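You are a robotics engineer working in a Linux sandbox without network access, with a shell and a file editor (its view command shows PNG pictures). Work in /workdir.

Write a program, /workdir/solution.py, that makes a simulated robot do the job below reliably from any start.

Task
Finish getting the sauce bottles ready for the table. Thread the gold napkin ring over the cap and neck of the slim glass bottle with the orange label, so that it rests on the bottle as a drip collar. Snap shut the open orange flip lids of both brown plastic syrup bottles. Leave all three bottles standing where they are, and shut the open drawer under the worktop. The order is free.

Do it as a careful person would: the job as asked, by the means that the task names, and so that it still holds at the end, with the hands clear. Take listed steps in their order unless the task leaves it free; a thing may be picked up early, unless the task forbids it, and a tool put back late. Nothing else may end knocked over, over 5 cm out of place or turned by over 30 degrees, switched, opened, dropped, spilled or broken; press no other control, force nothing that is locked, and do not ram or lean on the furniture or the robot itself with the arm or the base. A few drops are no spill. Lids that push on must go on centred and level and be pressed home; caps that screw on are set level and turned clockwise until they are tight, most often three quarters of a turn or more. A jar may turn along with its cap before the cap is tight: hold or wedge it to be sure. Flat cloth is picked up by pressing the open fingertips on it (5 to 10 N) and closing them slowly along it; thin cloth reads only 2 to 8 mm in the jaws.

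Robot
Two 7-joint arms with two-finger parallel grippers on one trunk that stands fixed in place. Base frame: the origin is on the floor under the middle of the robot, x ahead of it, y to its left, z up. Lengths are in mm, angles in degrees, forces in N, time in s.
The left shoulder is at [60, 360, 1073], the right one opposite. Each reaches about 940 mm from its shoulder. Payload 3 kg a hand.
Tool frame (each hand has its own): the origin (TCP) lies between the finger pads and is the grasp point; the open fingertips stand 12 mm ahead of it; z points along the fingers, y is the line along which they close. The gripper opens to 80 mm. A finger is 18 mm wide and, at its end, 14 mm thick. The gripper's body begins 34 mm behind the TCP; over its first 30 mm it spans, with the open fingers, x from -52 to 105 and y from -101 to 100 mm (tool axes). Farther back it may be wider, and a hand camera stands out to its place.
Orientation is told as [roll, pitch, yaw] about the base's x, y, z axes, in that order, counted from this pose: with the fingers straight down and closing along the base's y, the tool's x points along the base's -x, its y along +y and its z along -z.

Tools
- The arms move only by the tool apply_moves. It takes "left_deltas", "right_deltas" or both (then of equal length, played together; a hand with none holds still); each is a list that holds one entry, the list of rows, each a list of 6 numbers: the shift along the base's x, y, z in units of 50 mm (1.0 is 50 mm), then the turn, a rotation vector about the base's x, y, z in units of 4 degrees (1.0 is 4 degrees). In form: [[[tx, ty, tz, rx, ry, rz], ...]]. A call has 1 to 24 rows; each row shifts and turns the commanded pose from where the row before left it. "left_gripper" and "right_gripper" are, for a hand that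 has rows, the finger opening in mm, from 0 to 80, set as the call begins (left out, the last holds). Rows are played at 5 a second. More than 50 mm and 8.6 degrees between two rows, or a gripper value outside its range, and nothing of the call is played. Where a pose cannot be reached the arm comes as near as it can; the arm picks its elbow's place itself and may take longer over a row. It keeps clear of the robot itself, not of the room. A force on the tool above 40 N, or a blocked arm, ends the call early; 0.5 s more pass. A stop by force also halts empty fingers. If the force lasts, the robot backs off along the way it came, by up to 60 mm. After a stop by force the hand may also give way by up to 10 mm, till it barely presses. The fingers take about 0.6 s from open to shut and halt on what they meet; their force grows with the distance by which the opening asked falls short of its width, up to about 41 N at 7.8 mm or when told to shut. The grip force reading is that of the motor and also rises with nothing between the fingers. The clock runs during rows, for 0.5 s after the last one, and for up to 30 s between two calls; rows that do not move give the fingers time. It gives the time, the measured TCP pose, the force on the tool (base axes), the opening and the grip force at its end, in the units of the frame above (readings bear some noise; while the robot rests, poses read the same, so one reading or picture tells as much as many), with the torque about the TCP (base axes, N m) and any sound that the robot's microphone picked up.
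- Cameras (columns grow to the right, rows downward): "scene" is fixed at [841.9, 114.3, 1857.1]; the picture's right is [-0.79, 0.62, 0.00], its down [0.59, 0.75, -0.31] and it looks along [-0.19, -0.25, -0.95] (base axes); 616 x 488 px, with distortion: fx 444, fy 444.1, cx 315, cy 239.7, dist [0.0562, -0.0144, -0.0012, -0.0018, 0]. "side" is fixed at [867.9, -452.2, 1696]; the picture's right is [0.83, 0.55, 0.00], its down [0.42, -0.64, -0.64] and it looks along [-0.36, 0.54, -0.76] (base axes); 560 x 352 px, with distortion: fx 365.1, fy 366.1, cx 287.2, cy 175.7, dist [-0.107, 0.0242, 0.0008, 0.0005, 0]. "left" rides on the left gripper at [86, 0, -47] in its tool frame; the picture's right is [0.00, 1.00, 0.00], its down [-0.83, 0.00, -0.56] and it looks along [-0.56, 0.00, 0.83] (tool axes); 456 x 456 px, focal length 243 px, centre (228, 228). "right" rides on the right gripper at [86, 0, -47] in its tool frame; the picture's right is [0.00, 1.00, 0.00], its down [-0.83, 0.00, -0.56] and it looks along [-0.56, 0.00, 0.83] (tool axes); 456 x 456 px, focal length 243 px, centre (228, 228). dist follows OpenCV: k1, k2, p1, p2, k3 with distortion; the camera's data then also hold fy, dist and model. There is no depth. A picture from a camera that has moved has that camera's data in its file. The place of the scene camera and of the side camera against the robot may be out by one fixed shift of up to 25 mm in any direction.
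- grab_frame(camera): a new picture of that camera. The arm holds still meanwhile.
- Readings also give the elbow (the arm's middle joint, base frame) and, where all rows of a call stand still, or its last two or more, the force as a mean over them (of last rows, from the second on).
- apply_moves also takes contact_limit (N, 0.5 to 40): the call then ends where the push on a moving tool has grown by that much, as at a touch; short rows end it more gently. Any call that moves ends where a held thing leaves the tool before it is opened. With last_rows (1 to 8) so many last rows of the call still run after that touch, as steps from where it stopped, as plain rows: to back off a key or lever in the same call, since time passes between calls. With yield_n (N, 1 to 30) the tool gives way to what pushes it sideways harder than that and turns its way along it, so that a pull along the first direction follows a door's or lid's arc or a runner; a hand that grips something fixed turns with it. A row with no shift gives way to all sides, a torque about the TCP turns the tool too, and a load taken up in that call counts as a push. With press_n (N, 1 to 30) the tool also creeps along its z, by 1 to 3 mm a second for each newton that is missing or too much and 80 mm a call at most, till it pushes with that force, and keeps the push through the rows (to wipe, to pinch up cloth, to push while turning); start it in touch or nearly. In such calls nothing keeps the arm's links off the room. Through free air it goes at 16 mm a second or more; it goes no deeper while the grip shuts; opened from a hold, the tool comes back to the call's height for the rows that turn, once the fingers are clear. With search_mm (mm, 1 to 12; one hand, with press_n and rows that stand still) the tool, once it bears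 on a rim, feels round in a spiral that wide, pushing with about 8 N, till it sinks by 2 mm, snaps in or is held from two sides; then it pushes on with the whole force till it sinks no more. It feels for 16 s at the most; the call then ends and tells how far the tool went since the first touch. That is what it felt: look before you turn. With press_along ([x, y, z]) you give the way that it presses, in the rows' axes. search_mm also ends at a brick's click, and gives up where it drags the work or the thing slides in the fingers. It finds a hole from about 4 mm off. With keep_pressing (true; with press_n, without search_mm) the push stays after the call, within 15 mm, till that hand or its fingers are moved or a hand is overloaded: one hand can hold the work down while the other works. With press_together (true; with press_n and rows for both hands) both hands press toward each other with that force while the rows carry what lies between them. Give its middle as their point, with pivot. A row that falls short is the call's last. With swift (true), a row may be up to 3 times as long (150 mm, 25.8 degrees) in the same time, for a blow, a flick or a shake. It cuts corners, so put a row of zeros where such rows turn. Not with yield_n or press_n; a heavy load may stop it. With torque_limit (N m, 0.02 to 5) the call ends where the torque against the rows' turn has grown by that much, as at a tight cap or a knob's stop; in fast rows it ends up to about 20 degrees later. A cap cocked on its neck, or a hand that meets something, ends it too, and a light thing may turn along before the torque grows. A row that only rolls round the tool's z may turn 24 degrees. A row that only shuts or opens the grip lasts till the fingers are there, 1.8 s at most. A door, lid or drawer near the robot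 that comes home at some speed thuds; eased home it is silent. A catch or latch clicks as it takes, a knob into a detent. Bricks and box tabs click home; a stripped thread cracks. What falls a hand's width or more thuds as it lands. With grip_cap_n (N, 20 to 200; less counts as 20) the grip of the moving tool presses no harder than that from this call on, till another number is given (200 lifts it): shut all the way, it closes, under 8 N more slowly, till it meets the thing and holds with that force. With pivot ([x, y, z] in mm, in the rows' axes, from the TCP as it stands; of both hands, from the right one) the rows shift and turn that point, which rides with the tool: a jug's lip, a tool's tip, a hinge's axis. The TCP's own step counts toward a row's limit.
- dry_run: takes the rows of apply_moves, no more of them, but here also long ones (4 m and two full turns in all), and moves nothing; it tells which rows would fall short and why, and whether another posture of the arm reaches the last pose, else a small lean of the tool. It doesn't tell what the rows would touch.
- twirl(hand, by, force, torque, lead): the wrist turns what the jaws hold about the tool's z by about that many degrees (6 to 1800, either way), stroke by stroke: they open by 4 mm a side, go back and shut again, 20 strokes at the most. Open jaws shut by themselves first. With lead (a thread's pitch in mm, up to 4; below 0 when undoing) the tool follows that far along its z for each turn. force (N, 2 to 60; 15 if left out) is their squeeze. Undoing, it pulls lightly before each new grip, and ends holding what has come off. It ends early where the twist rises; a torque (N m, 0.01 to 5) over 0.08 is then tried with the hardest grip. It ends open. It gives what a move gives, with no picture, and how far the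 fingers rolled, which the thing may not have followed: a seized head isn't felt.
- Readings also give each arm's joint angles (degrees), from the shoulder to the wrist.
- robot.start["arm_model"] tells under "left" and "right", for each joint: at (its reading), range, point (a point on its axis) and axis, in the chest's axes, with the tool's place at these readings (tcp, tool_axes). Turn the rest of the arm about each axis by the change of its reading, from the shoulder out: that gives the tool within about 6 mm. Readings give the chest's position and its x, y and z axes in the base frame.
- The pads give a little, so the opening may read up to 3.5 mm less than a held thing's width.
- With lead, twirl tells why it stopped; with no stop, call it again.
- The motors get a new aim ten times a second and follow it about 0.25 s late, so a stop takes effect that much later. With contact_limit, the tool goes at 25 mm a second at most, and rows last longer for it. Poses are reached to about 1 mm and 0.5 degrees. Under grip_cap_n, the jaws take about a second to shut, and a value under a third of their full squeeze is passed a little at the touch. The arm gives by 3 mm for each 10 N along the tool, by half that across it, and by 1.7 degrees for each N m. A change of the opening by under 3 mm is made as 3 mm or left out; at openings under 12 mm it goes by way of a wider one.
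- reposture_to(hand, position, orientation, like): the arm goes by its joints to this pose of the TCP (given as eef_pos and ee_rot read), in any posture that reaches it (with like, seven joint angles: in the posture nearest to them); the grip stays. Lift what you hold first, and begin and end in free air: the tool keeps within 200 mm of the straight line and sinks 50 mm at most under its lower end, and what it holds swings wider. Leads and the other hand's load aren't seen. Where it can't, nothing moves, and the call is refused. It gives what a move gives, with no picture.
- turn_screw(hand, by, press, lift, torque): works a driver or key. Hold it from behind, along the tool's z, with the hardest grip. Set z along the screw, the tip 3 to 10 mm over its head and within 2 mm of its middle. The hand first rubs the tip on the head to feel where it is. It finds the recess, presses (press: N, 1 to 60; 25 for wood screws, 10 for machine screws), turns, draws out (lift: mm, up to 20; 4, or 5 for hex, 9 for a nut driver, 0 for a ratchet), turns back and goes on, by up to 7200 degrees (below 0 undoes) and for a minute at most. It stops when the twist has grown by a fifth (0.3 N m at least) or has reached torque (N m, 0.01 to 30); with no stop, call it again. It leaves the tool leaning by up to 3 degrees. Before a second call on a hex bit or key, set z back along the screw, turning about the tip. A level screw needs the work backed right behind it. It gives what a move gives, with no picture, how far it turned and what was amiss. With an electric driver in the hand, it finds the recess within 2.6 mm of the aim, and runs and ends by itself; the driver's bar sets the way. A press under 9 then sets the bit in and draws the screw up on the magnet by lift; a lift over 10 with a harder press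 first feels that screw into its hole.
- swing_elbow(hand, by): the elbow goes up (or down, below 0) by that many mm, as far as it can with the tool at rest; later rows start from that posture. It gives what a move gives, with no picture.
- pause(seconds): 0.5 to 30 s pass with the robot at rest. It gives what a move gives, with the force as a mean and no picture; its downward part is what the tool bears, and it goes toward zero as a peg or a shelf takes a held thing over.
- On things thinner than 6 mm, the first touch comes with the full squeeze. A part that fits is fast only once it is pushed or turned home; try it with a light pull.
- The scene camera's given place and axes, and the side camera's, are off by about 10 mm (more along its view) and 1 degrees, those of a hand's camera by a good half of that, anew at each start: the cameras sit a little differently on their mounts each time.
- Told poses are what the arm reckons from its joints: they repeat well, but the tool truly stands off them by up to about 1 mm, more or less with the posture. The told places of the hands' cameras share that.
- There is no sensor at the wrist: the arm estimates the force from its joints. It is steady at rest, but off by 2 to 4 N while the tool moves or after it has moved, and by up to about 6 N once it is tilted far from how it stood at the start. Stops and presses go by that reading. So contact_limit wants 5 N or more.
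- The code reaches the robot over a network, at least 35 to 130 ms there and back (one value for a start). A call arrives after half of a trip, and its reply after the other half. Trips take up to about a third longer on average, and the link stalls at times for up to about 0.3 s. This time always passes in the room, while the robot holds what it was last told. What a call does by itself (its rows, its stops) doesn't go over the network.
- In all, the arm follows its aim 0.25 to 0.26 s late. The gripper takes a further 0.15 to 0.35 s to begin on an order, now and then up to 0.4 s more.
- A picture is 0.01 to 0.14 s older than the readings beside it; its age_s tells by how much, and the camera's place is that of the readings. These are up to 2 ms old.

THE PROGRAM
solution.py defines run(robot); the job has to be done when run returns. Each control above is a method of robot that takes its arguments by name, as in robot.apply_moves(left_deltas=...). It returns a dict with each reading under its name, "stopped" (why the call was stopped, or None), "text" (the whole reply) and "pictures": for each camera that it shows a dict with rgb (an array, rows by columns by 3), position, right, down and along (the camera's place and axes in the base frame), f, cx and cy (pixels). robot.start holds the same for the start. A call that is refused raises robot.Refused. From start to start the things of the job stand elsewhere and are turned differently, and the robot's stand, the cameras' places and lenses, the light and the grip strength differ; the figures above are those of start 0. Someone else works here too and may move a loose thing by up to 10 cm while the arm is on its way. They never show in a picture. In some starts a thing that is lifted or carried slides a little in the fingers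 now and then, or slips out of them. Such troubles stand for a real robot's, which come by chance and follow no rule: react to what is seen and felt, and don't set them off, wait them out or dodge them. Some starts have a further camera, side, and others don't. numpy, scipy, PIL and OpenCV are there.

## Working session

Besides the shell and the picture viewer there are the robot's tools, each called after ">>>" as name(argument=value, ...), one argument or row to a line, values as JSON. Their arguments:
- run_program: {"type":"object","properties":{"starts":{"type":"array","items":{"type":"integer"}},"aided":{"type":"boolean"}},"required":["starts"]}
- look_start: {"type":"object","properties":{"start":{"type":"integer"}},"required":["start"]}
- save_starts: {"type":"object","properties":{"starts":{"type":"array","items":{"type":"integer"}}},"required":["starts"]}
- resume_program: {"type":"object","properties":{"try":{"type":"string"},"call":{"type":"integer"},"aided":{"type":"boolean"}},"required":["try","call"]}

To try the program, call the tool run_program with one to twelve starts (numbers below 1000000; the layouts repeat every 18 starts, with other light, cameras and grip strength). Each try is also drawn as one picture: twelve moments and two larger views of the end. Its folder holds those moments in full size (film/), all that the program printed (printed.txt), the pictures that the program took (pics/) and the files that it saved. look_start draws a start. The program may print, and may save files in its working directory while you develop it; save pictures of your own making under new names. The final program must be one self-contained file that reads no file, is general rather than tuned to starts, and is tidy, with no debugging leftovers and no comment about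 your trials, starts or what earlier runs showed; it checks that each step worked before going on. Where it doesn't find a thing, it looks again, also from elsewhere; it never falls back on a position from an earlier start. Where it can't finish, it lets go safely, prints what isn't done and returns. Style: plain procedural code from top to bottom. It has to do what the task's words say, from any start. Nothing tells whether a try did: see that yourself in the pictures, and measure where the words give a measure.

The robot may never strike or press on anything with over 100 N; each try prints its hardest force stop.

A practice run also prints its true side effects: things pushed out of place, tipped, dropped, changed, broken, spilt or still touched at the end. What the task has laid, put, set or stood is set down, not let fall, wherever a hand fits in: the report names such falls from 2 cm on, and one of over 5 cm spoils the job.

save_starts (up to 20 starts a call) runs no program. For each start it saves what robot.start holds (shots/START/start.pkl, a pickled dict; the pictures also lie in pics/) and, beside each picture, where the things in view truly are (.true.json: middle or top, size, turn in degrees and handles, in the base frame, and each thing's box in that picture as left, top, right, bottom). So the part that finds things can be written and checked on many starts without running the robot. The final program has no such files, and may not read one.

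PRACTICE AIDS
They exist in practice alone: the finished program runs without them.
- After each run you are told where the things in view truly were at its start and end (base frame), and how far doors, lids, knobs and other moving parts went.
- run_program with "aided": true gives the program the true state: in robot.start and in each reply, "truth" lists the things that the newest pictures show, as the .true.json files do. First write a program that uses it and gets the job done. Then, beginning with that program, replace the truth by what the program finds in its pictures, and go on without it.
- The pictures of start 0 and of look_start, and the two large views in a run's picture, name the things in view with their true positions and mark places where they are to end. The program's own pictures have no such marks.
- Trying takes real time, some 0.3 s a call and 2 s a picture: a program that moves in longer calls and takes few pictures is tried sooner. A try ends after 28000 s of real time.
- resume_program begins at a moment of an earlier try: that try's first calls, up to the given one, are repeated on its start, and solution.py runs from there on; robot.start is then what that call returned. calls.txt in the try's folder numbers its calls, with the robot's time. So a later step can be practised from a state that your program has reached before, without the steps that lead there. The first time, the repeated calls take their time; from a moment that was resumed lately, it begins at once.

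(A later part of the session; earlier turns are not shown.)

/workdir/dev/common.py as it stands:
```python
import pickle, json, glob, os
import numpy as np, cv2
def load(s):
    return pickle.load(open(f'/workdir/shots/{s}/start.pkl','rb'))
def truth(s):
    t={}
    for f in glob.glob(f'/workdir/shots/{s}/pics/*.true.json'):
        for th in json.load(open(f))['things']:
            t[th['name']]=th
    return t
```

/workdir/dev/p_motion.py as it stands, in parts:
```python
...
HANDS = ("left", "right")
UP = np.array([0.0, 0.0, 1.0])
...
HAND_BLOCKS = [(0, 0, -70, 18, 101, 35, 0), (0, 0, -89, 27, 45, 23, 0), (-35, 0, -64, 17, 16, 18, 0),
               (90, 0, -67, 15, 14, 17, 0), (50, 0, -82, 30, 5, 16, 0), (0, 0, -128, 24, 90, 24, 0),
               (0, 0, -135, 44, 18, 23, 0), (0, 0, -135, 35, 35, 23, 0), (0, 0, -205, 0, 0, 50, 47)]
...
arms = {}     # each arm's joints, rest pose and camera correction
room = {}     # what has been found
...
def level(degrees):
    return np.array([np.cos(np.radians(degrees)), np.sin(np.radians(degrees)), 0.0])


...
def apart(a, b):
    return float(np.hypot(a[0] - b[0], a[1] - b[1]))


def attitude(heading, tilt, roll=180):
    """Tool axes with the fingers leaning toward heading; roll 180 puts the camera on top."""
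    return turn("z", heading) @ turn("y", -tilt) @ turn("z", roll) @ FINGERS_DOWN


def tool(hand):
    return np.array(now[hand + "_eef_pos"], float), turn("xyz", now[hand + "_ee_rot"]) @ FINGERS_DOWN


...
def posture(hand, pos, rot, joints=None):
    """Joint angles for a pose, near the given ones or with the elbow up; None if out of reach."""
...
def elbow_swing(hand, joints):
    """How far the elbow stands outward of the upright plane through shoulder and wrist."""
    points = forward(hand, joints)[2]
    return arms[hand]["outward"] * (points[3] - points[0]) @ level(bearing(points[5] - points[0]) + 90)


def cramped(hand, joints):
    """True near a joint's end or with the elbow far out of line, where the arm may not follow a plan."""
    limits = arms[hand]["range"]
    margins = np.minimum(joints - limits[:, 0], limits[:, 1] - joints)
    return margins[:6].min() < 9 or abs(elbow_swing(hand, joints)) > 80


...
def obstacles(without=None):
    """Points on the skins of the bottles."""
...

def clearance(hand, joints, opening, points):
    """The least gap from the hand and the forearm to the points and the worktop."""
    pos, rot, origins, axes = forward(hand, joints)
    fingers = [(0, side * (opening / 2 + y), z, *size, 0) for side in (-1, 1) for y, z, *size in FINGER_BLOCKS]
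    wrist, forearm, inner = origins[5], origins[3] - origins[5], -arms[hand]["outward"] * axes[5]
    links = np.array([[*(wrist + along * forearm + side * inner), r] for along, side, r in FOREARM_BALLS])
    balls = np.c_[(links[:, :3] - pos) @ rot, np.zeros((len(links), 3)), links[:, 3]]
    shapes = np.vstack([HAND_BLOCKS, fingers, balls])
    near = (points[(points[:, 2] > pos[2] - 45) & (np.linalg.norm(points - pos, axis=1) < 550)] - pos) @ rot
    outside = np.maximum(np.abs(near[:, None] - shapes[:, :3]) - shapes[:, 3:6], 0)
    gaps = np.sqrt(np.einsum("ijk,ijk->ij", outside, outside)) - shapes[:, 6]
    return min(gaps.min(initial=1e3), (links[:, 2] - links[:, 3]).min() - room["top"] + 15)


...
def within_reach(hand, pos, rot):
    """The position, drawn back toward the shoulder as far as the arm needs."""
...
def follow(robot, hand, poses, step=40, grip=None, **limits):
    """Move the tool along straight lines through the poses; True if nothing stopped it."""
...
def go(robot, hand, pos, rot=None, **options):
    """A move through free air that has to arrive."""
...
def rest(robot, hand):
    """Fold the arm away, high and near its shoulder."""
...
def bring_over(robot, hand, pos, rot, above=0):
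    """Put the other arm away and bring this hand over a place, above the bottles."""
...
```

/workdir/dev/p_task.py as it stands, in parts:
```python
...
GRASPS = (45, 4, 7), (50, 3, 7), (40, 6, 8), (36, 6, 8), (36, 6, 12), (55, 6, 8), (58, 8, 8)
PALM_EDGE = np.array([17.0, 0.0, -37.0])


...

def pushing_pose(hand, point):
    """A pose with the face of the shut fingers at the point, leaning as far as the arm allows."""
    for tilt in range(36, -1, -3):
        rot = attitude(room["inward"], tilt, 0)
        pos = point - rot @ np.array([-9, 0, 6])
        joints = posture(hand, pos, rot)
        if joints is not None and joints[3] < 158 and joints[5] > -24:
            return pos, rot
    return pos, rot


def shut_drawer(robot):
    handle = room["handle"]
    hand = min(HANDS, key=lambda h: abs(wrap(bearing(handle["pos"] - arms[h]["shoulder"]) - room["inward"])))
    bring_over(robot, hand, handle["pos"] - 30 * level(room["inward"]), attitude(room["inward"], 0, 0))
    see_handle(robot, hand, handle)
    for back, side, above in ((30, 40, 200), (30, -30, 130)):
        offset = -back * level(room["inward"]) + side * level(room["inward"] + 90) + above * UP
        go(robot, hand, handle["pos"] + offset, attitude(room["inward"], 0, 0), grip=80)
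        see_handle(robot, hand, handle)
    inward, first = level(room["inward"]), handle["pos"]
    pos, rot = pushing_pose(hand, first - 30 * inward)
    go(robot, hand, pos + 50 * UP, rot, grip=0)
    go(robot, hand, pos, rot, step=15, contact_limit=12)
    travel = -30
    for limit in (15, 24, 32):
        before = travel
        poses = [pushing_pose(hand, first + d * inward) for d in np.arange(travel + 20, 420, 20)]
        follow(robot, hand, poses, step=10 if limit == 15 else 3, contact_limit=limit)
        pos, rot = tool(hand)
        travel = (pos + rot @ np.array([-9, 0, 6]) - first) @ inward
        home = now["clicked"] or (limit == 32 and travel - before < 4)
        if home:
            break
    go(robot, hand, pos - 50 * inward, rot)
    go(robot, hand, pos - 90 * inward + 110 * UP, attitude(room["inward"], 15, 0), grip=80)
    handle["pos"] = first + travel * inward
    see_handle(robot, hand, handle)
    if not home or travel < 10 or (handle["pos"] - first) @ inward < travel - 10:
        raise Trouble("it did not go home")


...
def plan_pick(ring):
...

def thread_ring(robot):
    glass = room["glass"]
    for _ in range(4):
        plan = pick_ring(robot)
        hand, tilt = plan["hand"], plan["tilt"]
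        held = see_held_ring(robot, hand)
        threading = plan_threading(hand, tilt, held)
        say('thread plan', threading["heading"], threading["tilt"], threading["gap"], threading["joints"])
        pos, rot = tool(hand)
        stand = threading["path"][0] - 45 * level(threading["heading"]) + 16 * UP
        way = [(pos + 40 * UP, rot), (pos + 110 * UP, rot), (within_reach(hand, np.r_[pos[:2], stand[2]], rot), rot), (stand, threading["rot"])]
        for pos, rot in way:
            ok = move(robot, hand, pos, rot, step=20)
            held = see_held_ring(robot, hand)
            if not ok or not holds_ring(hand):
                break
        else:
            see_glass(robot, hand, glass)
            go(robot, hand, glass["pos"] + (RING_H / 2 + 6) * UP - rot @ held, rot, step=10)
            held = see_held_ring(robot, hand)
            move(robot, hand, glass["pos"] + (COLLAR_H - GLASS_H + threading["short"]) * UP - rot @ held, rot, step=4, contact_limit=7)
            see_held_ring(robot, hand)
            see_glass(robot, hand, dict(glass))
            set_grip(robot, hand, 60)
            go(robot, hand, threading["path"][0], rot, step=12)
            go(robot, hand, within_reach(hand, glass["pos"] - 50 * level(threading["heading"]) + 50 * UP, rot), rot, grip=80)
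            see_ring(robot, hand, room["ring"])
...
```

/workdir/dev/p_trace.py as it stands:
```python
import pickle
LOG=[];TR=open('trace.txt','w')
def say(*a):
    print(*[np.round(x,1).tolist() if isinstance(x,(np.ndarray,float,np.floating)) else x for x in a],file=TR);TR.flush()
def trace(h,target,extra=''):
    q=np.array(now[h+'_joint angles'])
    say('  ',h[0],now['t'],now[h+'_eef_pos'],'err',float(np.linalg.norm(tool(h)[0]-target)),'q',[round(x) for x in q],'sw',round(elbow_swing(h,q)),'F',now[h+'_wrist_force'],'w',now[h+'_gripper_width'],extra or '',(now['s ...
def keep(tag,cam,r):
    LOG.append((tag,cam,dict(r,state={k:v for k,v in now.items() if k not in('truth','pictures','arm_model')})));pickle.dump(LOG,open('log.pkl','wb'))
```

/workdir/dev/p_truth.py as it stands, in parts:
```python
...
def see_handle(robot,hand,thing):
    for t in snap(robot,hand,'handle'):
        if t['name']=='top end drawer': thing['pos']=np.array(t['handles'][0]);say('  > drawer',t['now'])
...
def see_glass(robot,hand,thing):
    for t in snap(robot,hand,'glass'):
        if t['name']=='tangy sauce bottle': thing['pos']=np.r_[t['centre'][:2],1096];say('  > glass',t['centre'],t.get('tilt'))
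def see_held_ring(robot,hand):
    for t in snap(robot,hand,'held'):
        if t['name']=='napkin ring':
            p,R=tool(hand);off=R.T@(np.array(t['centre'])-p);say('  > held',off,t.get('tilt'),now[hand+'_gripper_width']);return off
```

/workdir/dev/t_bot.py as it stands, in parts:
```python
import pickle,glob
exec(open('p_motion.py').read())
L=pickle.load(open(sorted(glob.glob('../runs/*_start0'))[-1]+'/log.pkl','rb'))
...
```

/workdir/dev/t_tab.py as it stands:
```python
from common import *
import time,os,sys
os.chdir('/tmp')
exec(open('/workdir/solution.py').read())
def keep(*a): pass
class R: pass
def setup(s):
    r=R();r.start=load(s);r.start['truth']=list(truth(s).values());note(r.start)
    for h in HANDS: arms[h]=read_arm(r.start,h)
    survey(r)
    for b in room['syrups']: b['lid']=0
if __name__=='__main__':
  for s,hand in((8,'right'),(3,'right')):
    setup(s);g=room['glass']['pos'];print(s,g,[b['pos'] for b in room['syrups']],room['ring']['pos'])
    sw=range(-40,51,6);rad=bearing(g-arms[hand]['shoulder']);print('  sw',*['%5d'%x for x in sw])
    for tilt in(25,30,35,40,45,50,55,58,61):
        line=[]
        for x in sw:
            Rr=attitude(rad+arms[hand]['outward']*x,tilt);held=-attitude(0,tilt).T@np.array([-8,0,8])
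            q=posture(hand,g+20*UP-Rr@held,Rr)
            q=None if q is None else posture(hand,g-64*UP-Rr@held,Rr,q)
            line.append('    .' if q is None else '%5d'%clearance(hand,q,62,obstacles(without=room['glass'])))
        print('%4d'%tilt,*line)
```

```bash
cd /workdir; sed -n '/^grip/,$p' runs/013_start2/trace.txt | cut -c1-200; echo; grep -n "^   r\|plan" runs/013_start3/trace.txt | sed 's/err [0-9.]* //; s/ w [0-9.]*.*//' | cut -c1-130
```

```text
grip 45.2 38.3
  > held [-2.1, -0.6, 7.6] 0 45.2
thread plan 14.1 50 11.3 [-41.0, 8.7, 20.1, 137.1, -13.2, -15.3, -174.1]
   l 88.6 [456.7, 568.5, 970.8] err 0.3 q [-93, -37, 70, 164, -30, -5, -102] sw -183 F [-0.2, 0.7, -2.2] w 45.2   
  > held [-1.6, -0.8, 8.1] 0 45.2
   l 90.0 [456.6, 568.1, 1040.6] err 0.3 q [-71, -36, 47, 162, -25, 9, -113] sw -145 F [-1.6, 2.6, -1.9] w 45.2   
  > held [-1.8, -0.5, 7.6] 0 45.2
   l 91.6 [457.0, 568.0, 1139.0] err 0.6 q [-55, -40, 32, 156, -18, 25, -126] sw -129 F [1.2, 1.2, -1.7] w 45.2   
  > held [-1.8, 0.0, 8.1] 0 45.2
   l 92.7 [505.4, 560.8, 1138.7] err 108.2 q [-52, -32, 27, 153, -21, 13, -135] sw -86 F [-1.2, 2.2, 0.1] w 16.4  stopped in row 3 (left hand): the held thing left the tool; the comman ['heard: thud']
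  > held [-114.2, -31.2, 178.7] 171 16.4
   l 97.0 [505.3, 560.7, 1165.8] err 0.2 q [-48, -33, 24, 151, -20, 17, -137] sw -81 F [-0.2, 2.5, -1.4] w 0.0   
  > ring [536.0, 606.0, 931.0] 90
  > ring [536.0, 606.0, 931.0] 90
   l 99.6 [504.7, 559.8, 1236.7] err 1.2 q [-43, -35, 19, 143, -16, 28, -143] sw -76 F [-1.9, 0.5, -0.6] w 79.8   
   l 103.8 [359.5, 474.0, 1403.1] err 0.8 q [-20, -31, 0, 98, 0, 112, 0] sw 2 F [0.8, 1.4, -0.4] w 79.8 swing  

2:   r 2.9 [448.0, -207.8, 1166.4] q [9, -26, 10, 131, 5, 75, 17] sw -30 F [0.6, -3.1, 0.6]
4:   r 4.5 [448.2, -168.2, 1012.4] q [11, -16, 15, 145, 5, 51, 22] sw -24 F [1.3, -2.2, 0.6]
6:   r 6.0 [447.7, -238.4, 941.9] q [7, -12, 11, 154, 4, 38, 15] sw -12 F [0.4, -1.5, 0.2]
8:   r 9.4 [436.8, -206.6, 862.0] q [-72, 25, 85, 157, -118, 31, 118] sw 132 F [-0.3, 0.1, 0.8]
9:   r 12.8 [438.1, -209.5, 811.5] q [-65, 46, 73, 157, -129, 49, 114] sw 225 F [-0.9, 0.9, 2.5]
10:   r 20.2 [519.9, -207.2, 809.4] q [-59, 52, 68, 142, -118, 46, 98] sw 224 F [2.4, -1.2, 0.5]
11:   r 28.2 [589.8, -209.6, 812.9] q [-49, 49, 60, 132, -120, 39, 100] sw 187 F [-0.2, -0.1, 3.6]
12:   r 29.7 [539.9, -212.3, 811.5] q [-54, 46, 64, 140, -123, 41, 106] sw 194 F [0.5, -0.3, 0.9]
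13:   r 30.6 [540.0, -208.9, 812.5] q [-54, 46, 64, 140, -123, 41, 106] sw 194 F [-0.4, -1.5, 1.5]
14:   r 31.8 [499.1, -209.5, 923.3] q [-77, 37, 93, 147, -71, 43, 69] sw 186 F [1.5, -0.9, -0.1]
16:lid plan right 11.6 40 126.0 [18.6, 28.8, -2.9, 89.3, -4.6, 22.2, -171.4]
17:   r 34.4 [499.3, -209.3, 1235.7] q [-89, 46, 132, 121, -44, 84, 52] sw 198 F [-0.3, -0.5, -0.2]
18:   r 40.6 [545.6, -174.1, 1293.4] q [22, -29, -1, 133, -2, 32, -179] sw 4 F [0.2, 1.3, 1.0]
19:   r 42.8 [785.7, -119.0, 1165.3] q [20, 19, -1, 95, -9, 27, -167] sw -1 F [-0.3, -0.1, 1.4]
20:   r 43.6 [785.8, -118.8, 1176.9] q [20, 18, -2, 93, -9, 29, -166] sw -2 F [0.3, 0.6, 0.8]
22:   r 45.4 [786.1, -195.0, 1151.4] q [12, 16, 1, 102, -2, 22, -177] sw 1 F [-0.7, 1.6, 1.8]
24:   r 47.3 [829.1, -217.9, 1137.9] q [8, 23, 2, 92, 0, 25, -182] sw 3 F [-0.3, 1.1, 0.9]
26:   r 49.1 [829.2, -209.6, 1114.2] q [9, 25, 2, 94, -1, 22, -180] sw 3 F [-0.6, -1.0, 2.4]
27:   r 53.9 [831.2, -138.0, 1108.9] q [18, 28, -3, 89, -5, 23, -171] sw -4 F [-0.3, -0.6, 1.9]
29:   r 65.1 [831.2, -138.2, 1141.0] q [17, 27, -1, 86, -6, 27, -171] sw -2 F [-0.6, 1.1, 0.8]
30:   r 66.6 [786.0, -154.0, 1150.9] q [17, 18, -1, 99, -6, 24, -171] sw -1 F [-1.3, 0.6, 1.0]
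32:lid plan left -5.4 40 161.0 [10.2, 22.4, -1.6, 99.2, -5.3, 18.5, -172.0]
33:   r 68.0 [786.0, -154.5, 1236.0] q [16, 15, 0, 90, -5, 35, -172] sw 1 F [1.1, 0.6, 3.1]
34:   r 72.9 [358.6, -245.5, 1402.9] q [20, -31, 1, 98, 0, 112, 0] sw -3 F [1.4, -3.3, -0.8]
49:pick plan right 37.8 55 34.4 [6.3, 41.6, 27.4, 111.3, 5.0, -23.3, -205.0] th 25.1 58 16 17.2
52:   r 118.9 [545.6, -174.7, 1292.8] q [23, -29, -2, 133, -2, 31, -179] sw 7 F [-0.5, 0.6, 2.2]
53:   r 121.2 [707.6, 9.9, 1166.7] q [12, 16, 21, 108, 21, 3, -208] sw 23 F [-0.5, 0.4, 2.5]
54:   r 122.0 [707.3, 11.4, 1171.8] q [12, 15, 21, 107, 20, 4, -208] sw 22 F [0.4, -0.2, 1.5]
56:   r 124.2 [706.8, 10.1, 1042.6] q [5, 28, 27, 113, 1, -13, -196] sw 52 F [1.0, 0.9, 1.2]
58:   r 125.6 [707.6, 9.8, 972.4] q [11, 35, 19, 112, -9, -20, -187] sw 45 F [-0.2, 1.4, 1.3]
60:   r 129.2 [707.6, 10.3, 931.2] q [12, 40, 17, 111, -10, -24, -187] sw 45 F [-0.5, 1.4, 2.5]
64:thread plan 25.1 60 12.2 [19.3, 66.3, 4.9, 41.9, 5.1, 12.1, -190.8]
65:   r 132.7 [707.9, 10.5, 972.0] q [11, 35, 18, 112, -11, -20, -185] sw 43 F [-0.2, 1.9, -0.9]
67:   r 134.5 [707.9, 9.7, 1040.7] q [7, 28, 22, 113, -14, -13, -181] sw 43 F [-0.5, 1.1, 0.6]
69:   r 136.3 [708.2, 9.8, 1138.0] q [-3, 20, 34, 110, -10, -1, -184] sw 47 F [0.3, 0.9, -0.1]
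71:   r 139.1 [893.0, -40.9, 1139.0] q [9, 47, 17, 67, -16, 8, -177] sw 27 F [-1.9, -0.4, 1.2]
74:   r 141.4 [932.8, -22.1, 1124.1] q [15, 66, 18, 34, -15, 22, -181] sw 7 F [-0.9, 0.5, 1.0]
76:   r 145.8 [933.1, -22.0, 1055.0] q [14, 68, 17, 41, -16, 13, -180] sw 12 F [-0.4, 1.4, 4.2]
79:   r 149.2 [933.6, -22.4, 1122.6] q [14, 66, 19, 34, -16, 21, -182] sw 7 F [-0.4, 2.2, 2.4]
80:   r 150.4 [893.6, -40.7, 1145.4] q [10, 46, 15, 66, -14, 9, -178] sw 23 F [0.3, 0.9, 3.5]
82:   r 151.8 [894.0, -41.1, 1236.5] q [10, 45, 18, 56, -13, 22, -179] sw 20 F [-0.6, 2.2, 1.5]
83:   r 156.8 [359.4, -245.2, 1403.3] q [20, -31, 1, 98, 0, 113, 0] sw -4 F [-0.5, -2.5, -1.0]
```

```bash
cd /workdir/dev; cat > t_act.py <<'EOF'
exec(open('t_tab.py').read().split("if __name__")[0])
import pickle,glob
for s in(2,5,11,13,6,8,3):
    setup(s);L=pickle.load(open(f'/workdir/runs/013_start{s}/log.pkl','rb'))
    out=[]
    for i,(tag,cam,r) in enumerate(L):
        if (tag=='held' and L[i-1][0]=='ring') or (tag=='glass' and L[i+1][0]=='ring'):
            q=np.array(r['state'][cam+'_joint angles']);out.append((tag,q.round().astype(int).tolist(),round(elbow_swing(cam,q)),round(clearance(cam,q,62,obstacles(room['glass'] if tag=='glass' else None)))))
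    print(s,out)
print()
for s in(0,3,4,15,9,12,2,5):
    setup(s);h=room['handle']['pos'];inw=room['inward']
    for hand in HANDS:
        line=[]
        for off in(0,12,24):
          for tilt in(30,40):
            R=attitude(inw-arms[hand]['outward']*off,tilt,0);q=None;qs=[]
            for d in(-20,70,150):
                q=posture(hand,h+d*level(inw)-R@np.array([-9,0,6]),R,q)
                if q is None: break
                qs.append(q)
            line.append('%d/%d: '%(off,tilt)+('-' if q is None else 'q4 %d-%d q6 %d sw %d'%(qs[0][3],qs[-1][3],min(x[5] for x in qs),max((elbow_swing(hand,x) for x in qs),key=abs))))
        print(s,hand[0],' | '.join(line))
EOF
python3 t_act.py; for s in 2 5 6 8 11 13; do echo $s $(sed -n '1,/lid plan/p' ../runs/013_start$s/trace.txt | grep -o "^   [lr]\|sw -\?[0-9]*" | tr -d ' \n' | sed 's/sw/ /g'); done
```

```text
2 [('held', [-105, -41, 85, 164, -27, -12, -98], -211, 62)]
5 [('held', [-48, 13, 20, 130, -74, 28, -75], 22, 18), ('glass', [-34, -32, 23, 166, -26, 9, -130], -73, 171)]
11 [('held', [-92, -10, 48, 152, -114, 15, -41], -39, 15), ('glass', [-63, -12, 29, 144, -70, 14, -88], -31, 28)]
13 [('held', [-22, 6, 11, 158, 4, -24, -183], 7, 71), ('glass', [-1, 5, -15, 134, 4, 0, -182], -7, 29)]
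6 [('held', [-19, 43, 29, 102, -22, -3, -187], 73, 23), ('glass', [0, 20, 23, 115, -53, 2, -137], 33, 84)]
8 [('held', [21, 30, 3, 112, -10, 2, -172], 6, 44), ('glass', [18, 53, 1, 53, -10, 36, -166], 1, 10)]
3 [('held', [12, 40, 17, 111, -10, -24, -187], 45, 27), ('glass', [14, 68, 17, 41, -16, 13, -180], 12, 12)]

0 l 0/30: q4 92-58 q6 31 sw -38 | 0/40: q4 92-63 q6 29 sw -58 | 12/30: q4 96-65 q6 21 sw -46 | 12/40: q4 98-70 q6 16 sw -79 | 24/30: q4 100-70 q6 12 sw -49 | 24/40: q4 102-74 q6 2 sw -100
0 r 0/30: - | 0/40: - | 12/30: - | 12/40: - | 24/30: - | 24/40: -
2 l 2r 12r 18r 18r -52r -65r -3r -18r -18r 24
5 l 1r 9r 15r 15r -27r -35r 0r -10r 16
6 l -3r -8r -15r -1r -1r 2r -36r -39r 17
8 l -1r -27r -22r -11r 132r 196r 185r 182r 183r 169
11 l 2r 11r 17r 17r -31r -39r 1r -10r 21
13 l 1r 8r 12r 12r -26r -34r 1r -7r 14Traceback (most recent call last):
  File "/workdir/dev/t_act.py", line 12, in <module>
    setup(s);h=room['handle']['pos'];inw=room['inward']
    ~~~~~^^^
  File "<string>", line 8, in setup
TypeError: 'numpy.ndarray' object is not callable
```

```bash
cd /workdir/dev; sed -i 's/R=attitude(inw/Q=attitude(inw/; s/-R@np.array(\[-9,0,6\]),R,q)/-Q@np.array([-9,0,6]),Q,q)/; s/for s in(2,5,11,13,6,8,3):/for s in():/' t_act.py; python3 t_act.py
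```

```text
0 l 0/30: q4 92-58 q6 31 sw -38 | 0/40: q4 92-63 q6 29 sw -58 | 12/30: q4 96-65 q6 21 sw -46 | 12/40: q4 98-70 q6 16 sw -79 | 24/30: q4 100-70 q6 12 sw -49 | 24/40: q4 102-74 q6 2 sw -100
0 r 0/30: - | 0/40: - | 12/30: - | 12/40: - | 24/30: - | 24/40: -
3 l 0/30: q4 103-75 q6 25 sw -47 | 0/40: q4 103-78 q6 23 sw -70 | 12/30: q4 107-80 q6 15 sw -57 | 12/40: q4 107-83 q6 9 sw -99 | 24/30: q4 110-83 q6 5 sw -63 | 24/40: q4 112-85 q6 -5 sw -127
3 r 0/30: q4 163-135 q6 -29 sw -113 | 0/40: q4 158-130 q6 49 sw 259 | 12/30: - | 12/40: - | 24/30: - | 24/40: -
4 l 0/30: - | 0/40: q4 79-29 q6 36 sw -45 | 12/30: q4 84-38 q6 27 sw -36 | 12/40: q4 86-50 q6 22 sw -62 | 24/30: q4 88-48 q6 18 sw -38 | 24/40: q4 91-57 q6 9 sw -76
4 r 0/30: - | 0/40: - | 12/30: - | 12/40: - | 24/30: - | 24/40: -
15 l 0/30: q4 113-88 q6 19 sw -55 | 0/40: q4 112-89 q6 17 sw -81 | 12/30: q4 116-91 q6 9 sw -69 | 12/40: q4 116-92 q6 3 sw -123 | 24/30: q4 119-93 q6 0 sw -77 | 24/40: q4 121-94 q6 -12 sw -154
15 r 0/30: q4 150-123 q6 42 sw 205 | 0/40: - | 12/30: - | 12/40: - | 24/30: - | 24/40: -
9 l 0/30: - | 0/40: - | 12/30: - | 12/40: - | 24/30: - | 24/40: -
9 r 0/30: - | 0/40: - | 12/30: - | 12/40: - | 24/30: q4 159-128 q6 -29 sw 134 | 24/40: -
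12 l 0/30: q4 97-61 q6 25 sw -44 | 0/40: q4 98-66 q6 22 sw -70 | 12/30: q4 101-67 q6 15 sw -51 | 12/40: q4 102-72 q6 8 sw -94 | 24/30: q4 104-71 q6 7 sw -52 | 24/40: q4 106-75 q6 -4 sw -111
12 r 0/30: q4 154-122 q6 -27 sw -153 | 0/40: - | 12/30: q4 156-126 q6 -29 sw -43 | 12/40: - | 24/30: - | 24/40: -
2 l 0/30: q4 148-138 q6 4 sw -126 | 0/40: q4 149-139 q6 0 sw -190 | 12/30: q4 150-138 q6 -4 sw -139 | 12/40: q4 152-141 q6 -14 sw -217 | 24/30: q4 151-135 q6 -18 sw -179 | 24/40: q4 154-143 q6 -29 sw -258
2 r 0/30: q4 118-71 q6 -6 sw -27 | 0/40: q4 120-75 q6 -21 sw -56 | 12/30: q4 118-71 q6 -6 sw 16 | 12/40: q4 121-76 q6 -22 sw 33 | 24/30: q4 117-69 q6 -4 sw 53 | 24/40: q4 119-74 q6 -18 sw 111
5 l 0/30: q4 139-129 q6 10 sw -105 | 0/40: q4 139-131 q6 6 sw -169 | 12/30: q4 141-131 q6 3 sw -108 | 12/40: q4 143-133 q6 -6 sw -189 | 24/30: q4 142-130 q6 -5 sw -126 | 24/40: q4 145-133 q6 -23 sw -225
5 r 0/30: q4 119-72 q6 -7 sw -12 | 0/40: q4 121-77 q6 -23 sw -26 | 12/30: q4 119-72 q6 -6 sw 32 | 12/40: q4 121-77 q6 -22 sw 65 | 24/30: q4 117-69 q6 -2 sw 63 | 24/40: q4 120-74 q6 -16 sw 129
```

```bash
cd /workdir/dev; python3 - <<'EOF'
s=open('p_motion.py').read()
s=s.replace('''def clearance(hand, joints, opening, points):
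    """The least gap from the hand and the forearm to the points and the worktop."""''','''def clearance(hand, joints, opening, points, load=0):
    """The least gap from the hand, a ball of radius load in it, and the forearm to the points and the worktop."""''')
s=s.replace("np.vstack([HAND_BLOCKS, fingers, balls])","np.vstack([HAND_BLOCKS, fingers, balls, (0, 0, 6, 0, 0, 0, load)])")
open('p_motion.py','w').write(s)
s=open('p_task.py').read()
a=s.index('def pushing_pose');b=s.index("    inward, first = level(room")
s=s[:a]+'''def pushing_pose(hand, point):
    """A pose with the face of the shut fingers at the point, leaning as far as the arm does with ease."""
    for tilt in range(36, -1, -3):
        rot = attitude(room["inward"], tilt, 0)
        pos = point - rot @ FINGER_FACE
        joints = posture(hand, pos, rot)
        if joints is not None and joints[3] < 148 and joints[5] > -24 and not cramped(hand, joints):
            break
    return pos, rot


def drawer_hand(handle):
    """The arm that can follow the drawer in, and whose fingers can lean the most at the handle."""
    def awkwardness(hand):
        near, far = (pushing_pose(hand, handle["pos"] + d * level(room["inward"])) for d in (-20, 160))
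        return 100 * (posture(hand, *far) is None) - near[1][2, 2] + apart(handle["pos"], arms[hand]["shoulder"]) / 1e5
    return min(HANDS, key=awkwardness)


def shut_drawer(robot):
    handle = room["handle"]
    hand = drawer_hand(handle)
    rest(robot, HANDS[hand == "left"])
    inward, pos = level(room["inward"]), tool(hand)[0]
    entry = pos + ((handle["pos"] - pos) @ inward - 40) * inward
    entry[2] = handle["pos"][2] + 240
    go(robot, hand, np.r_[entry[:2], pos[2]], attitude(room["inward"], 0, 0))
    go(robot, hand, entry)
    arms[hand]["resting"] = False
    for side, above in ((50, 220), (-20, 130)):
        offset = -30 * level(room["inward"]) + side * level(room["inward"] + 90) + above * UP
        go(robot, hand, within_reach(hand, handle["pos"] + offset, attitude(room["inward"], 0, 0)), attitude(room["inward"], 0, 0), grip=80)
        see_handle(robot, hand, handle)
'''+s[b:]
s=s.replace("rot @ np.array([-9, 0, 6])","rot @ FINGER_FACE").replace("PALM_EDGE = np.array([17.0, 0.0, -37.0])","PALM_EDGE = np.array([17.0, 0.0, -37.0])\nFINGER_FACE = np.array([-9.0, 0.0, 6.0])")
s=s.replace('''    go(robot, hand, pos - 90 * inward + 110 * UP, attitude(room["inward"], 15, 0), grip=80)
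''','''    rot = attitude(room["inward"], 12, 0)
    go(robot, hand, within_reach(hand, pos - 100 * inward + 110 * UP, rot), rot, grip=80)
''')
s=s.replace('''    if not home or travel < 10''','''    go(robot, hand, entry, attitude(room["inward"], 0, 0))
    if not home or travel < 10''')
s=s.replace('''def thread_ring(robot):''','''def low_way(hand, goal, goal_rot):
    """Poses to the goal that keep the ring as low as the bottles allow, so that a slip is but a short fall."""
    pos, rot = tool(hand)
    spin = Rotation.from_matrix(goal_rot @ rot.T).as_rotvec()
    points, way = obstacles(), [(pos + 20 * UP, rot)]
    for share in np.linspace(0, 1, int(max(apart(pos, goal) / 18, np.linalg.norm(spin) / 0.08)) + 2):
        last, last_rot = way[-1]
        place = np.r_[(pos + share * (goal - pos))[:2], last[2]]
        turned = Rotation.from_rotvec(share * spin).as_matrix() @ rot
        while place[2] < goal[2]:
            joints = posture(hand, place, turned)
            if joints is not None and not cramped(hand, joints) and clearance(hand, joints, 46, points, 32) > 18:
                break
            place[2] = min(place[2] + 20, goal[2])
        if place[2] > last[2]:
            way.append((np.r_[last[:2], place[2]], last_rot))
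        way.append((place, turned))
    return way + [(goal, goal_rot)]


def thread_ring(robot):''')
a=s.index("        way = [(pos + 40 * UP");b=s.index("            held = see_held_ring(robot, hand)\n            if not ok")
s=s[:a]+'''        way = low_way(hand, stand, threading["rot"])
        say('way', [int(p[2]) for p, r in way])
        for part in (way[:len(way) // 2], way[len(way) // 2:]):
            ok = follow(robot, hand, part, step=20)
'''+s[b:]
s=s.replace("            see_glass(robot, hand, glass)\n","            rot = threading['rot']\n            see_glass(robot, hand, glass)\n")
s=s.replace('''    glass = room["glass"]
    for _ in range(4):
''','''    glass = room["glass"]
    plan = plan_pick(room["ring"])
    th = plan["th"]
    bring_over(robot, plan["hand"], glass["pos"] - 70 * level(th["heading"]), th["rot"])
    see_glass(robot, plan["hand"], glass)
    go(robot, plan["hand"], within_reach(plan["hand"], glass["pos"] - 30 * level(th["heading"]) + 35 * UP, th["rot"]), grip=80)
    see_glass(robot, plan["hand"], glass)
    for _ in range(4):
''')
open('p_task.py','w').write(s)
EOF
cat p_motion.py p_trace.py p_truth.py p_task.py > ../solution.py; cat > t_dr.py <<'EOF'
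exec(open('t_tab.py').read().split("if __name__")[0])
for s in(0,3,4,15,9,12,2,5):
    setup(s);hand=drawer_hand(room['handle'])
    print(s,hand,[round(np.degrees(np.arccos(-pushing_pose(hand,room['handle']['pos']+d*level(room['inward']))[1][2,2]))) for d in range(-30,191,20)])
EOF
python3 t_dr.py
```

```text
0 left [36, 36, 36, 36, 36, 36, 36, 36, 36, 36, 36, 36]
3 left [36, 36, 36, 36, 36, 36, 36, 36, 36, 36, 36, 36]
4 right [0, 0, 0, 0, 3, 12, 21, 30, 30, 33, 33, 36]
15 left [36, 36, 36, 36, 36, 36, 36, 36, 36, 36, 36, 36]
9 right [0, 0, 9, 15, 24, 30, 30, 33, 33, 36, 36, 36]
12 left [36, 36, 36, 36, 36, 36, 36, 36, 36, 36, 36, 36]
2 right [36, 36, 36, 36, 36, 36, 36, 36, 36, 36, 36, 36]
5 right [36, 36, 36, 36, 36, 36, 36, 36, 36, 36, 36, 36]
```

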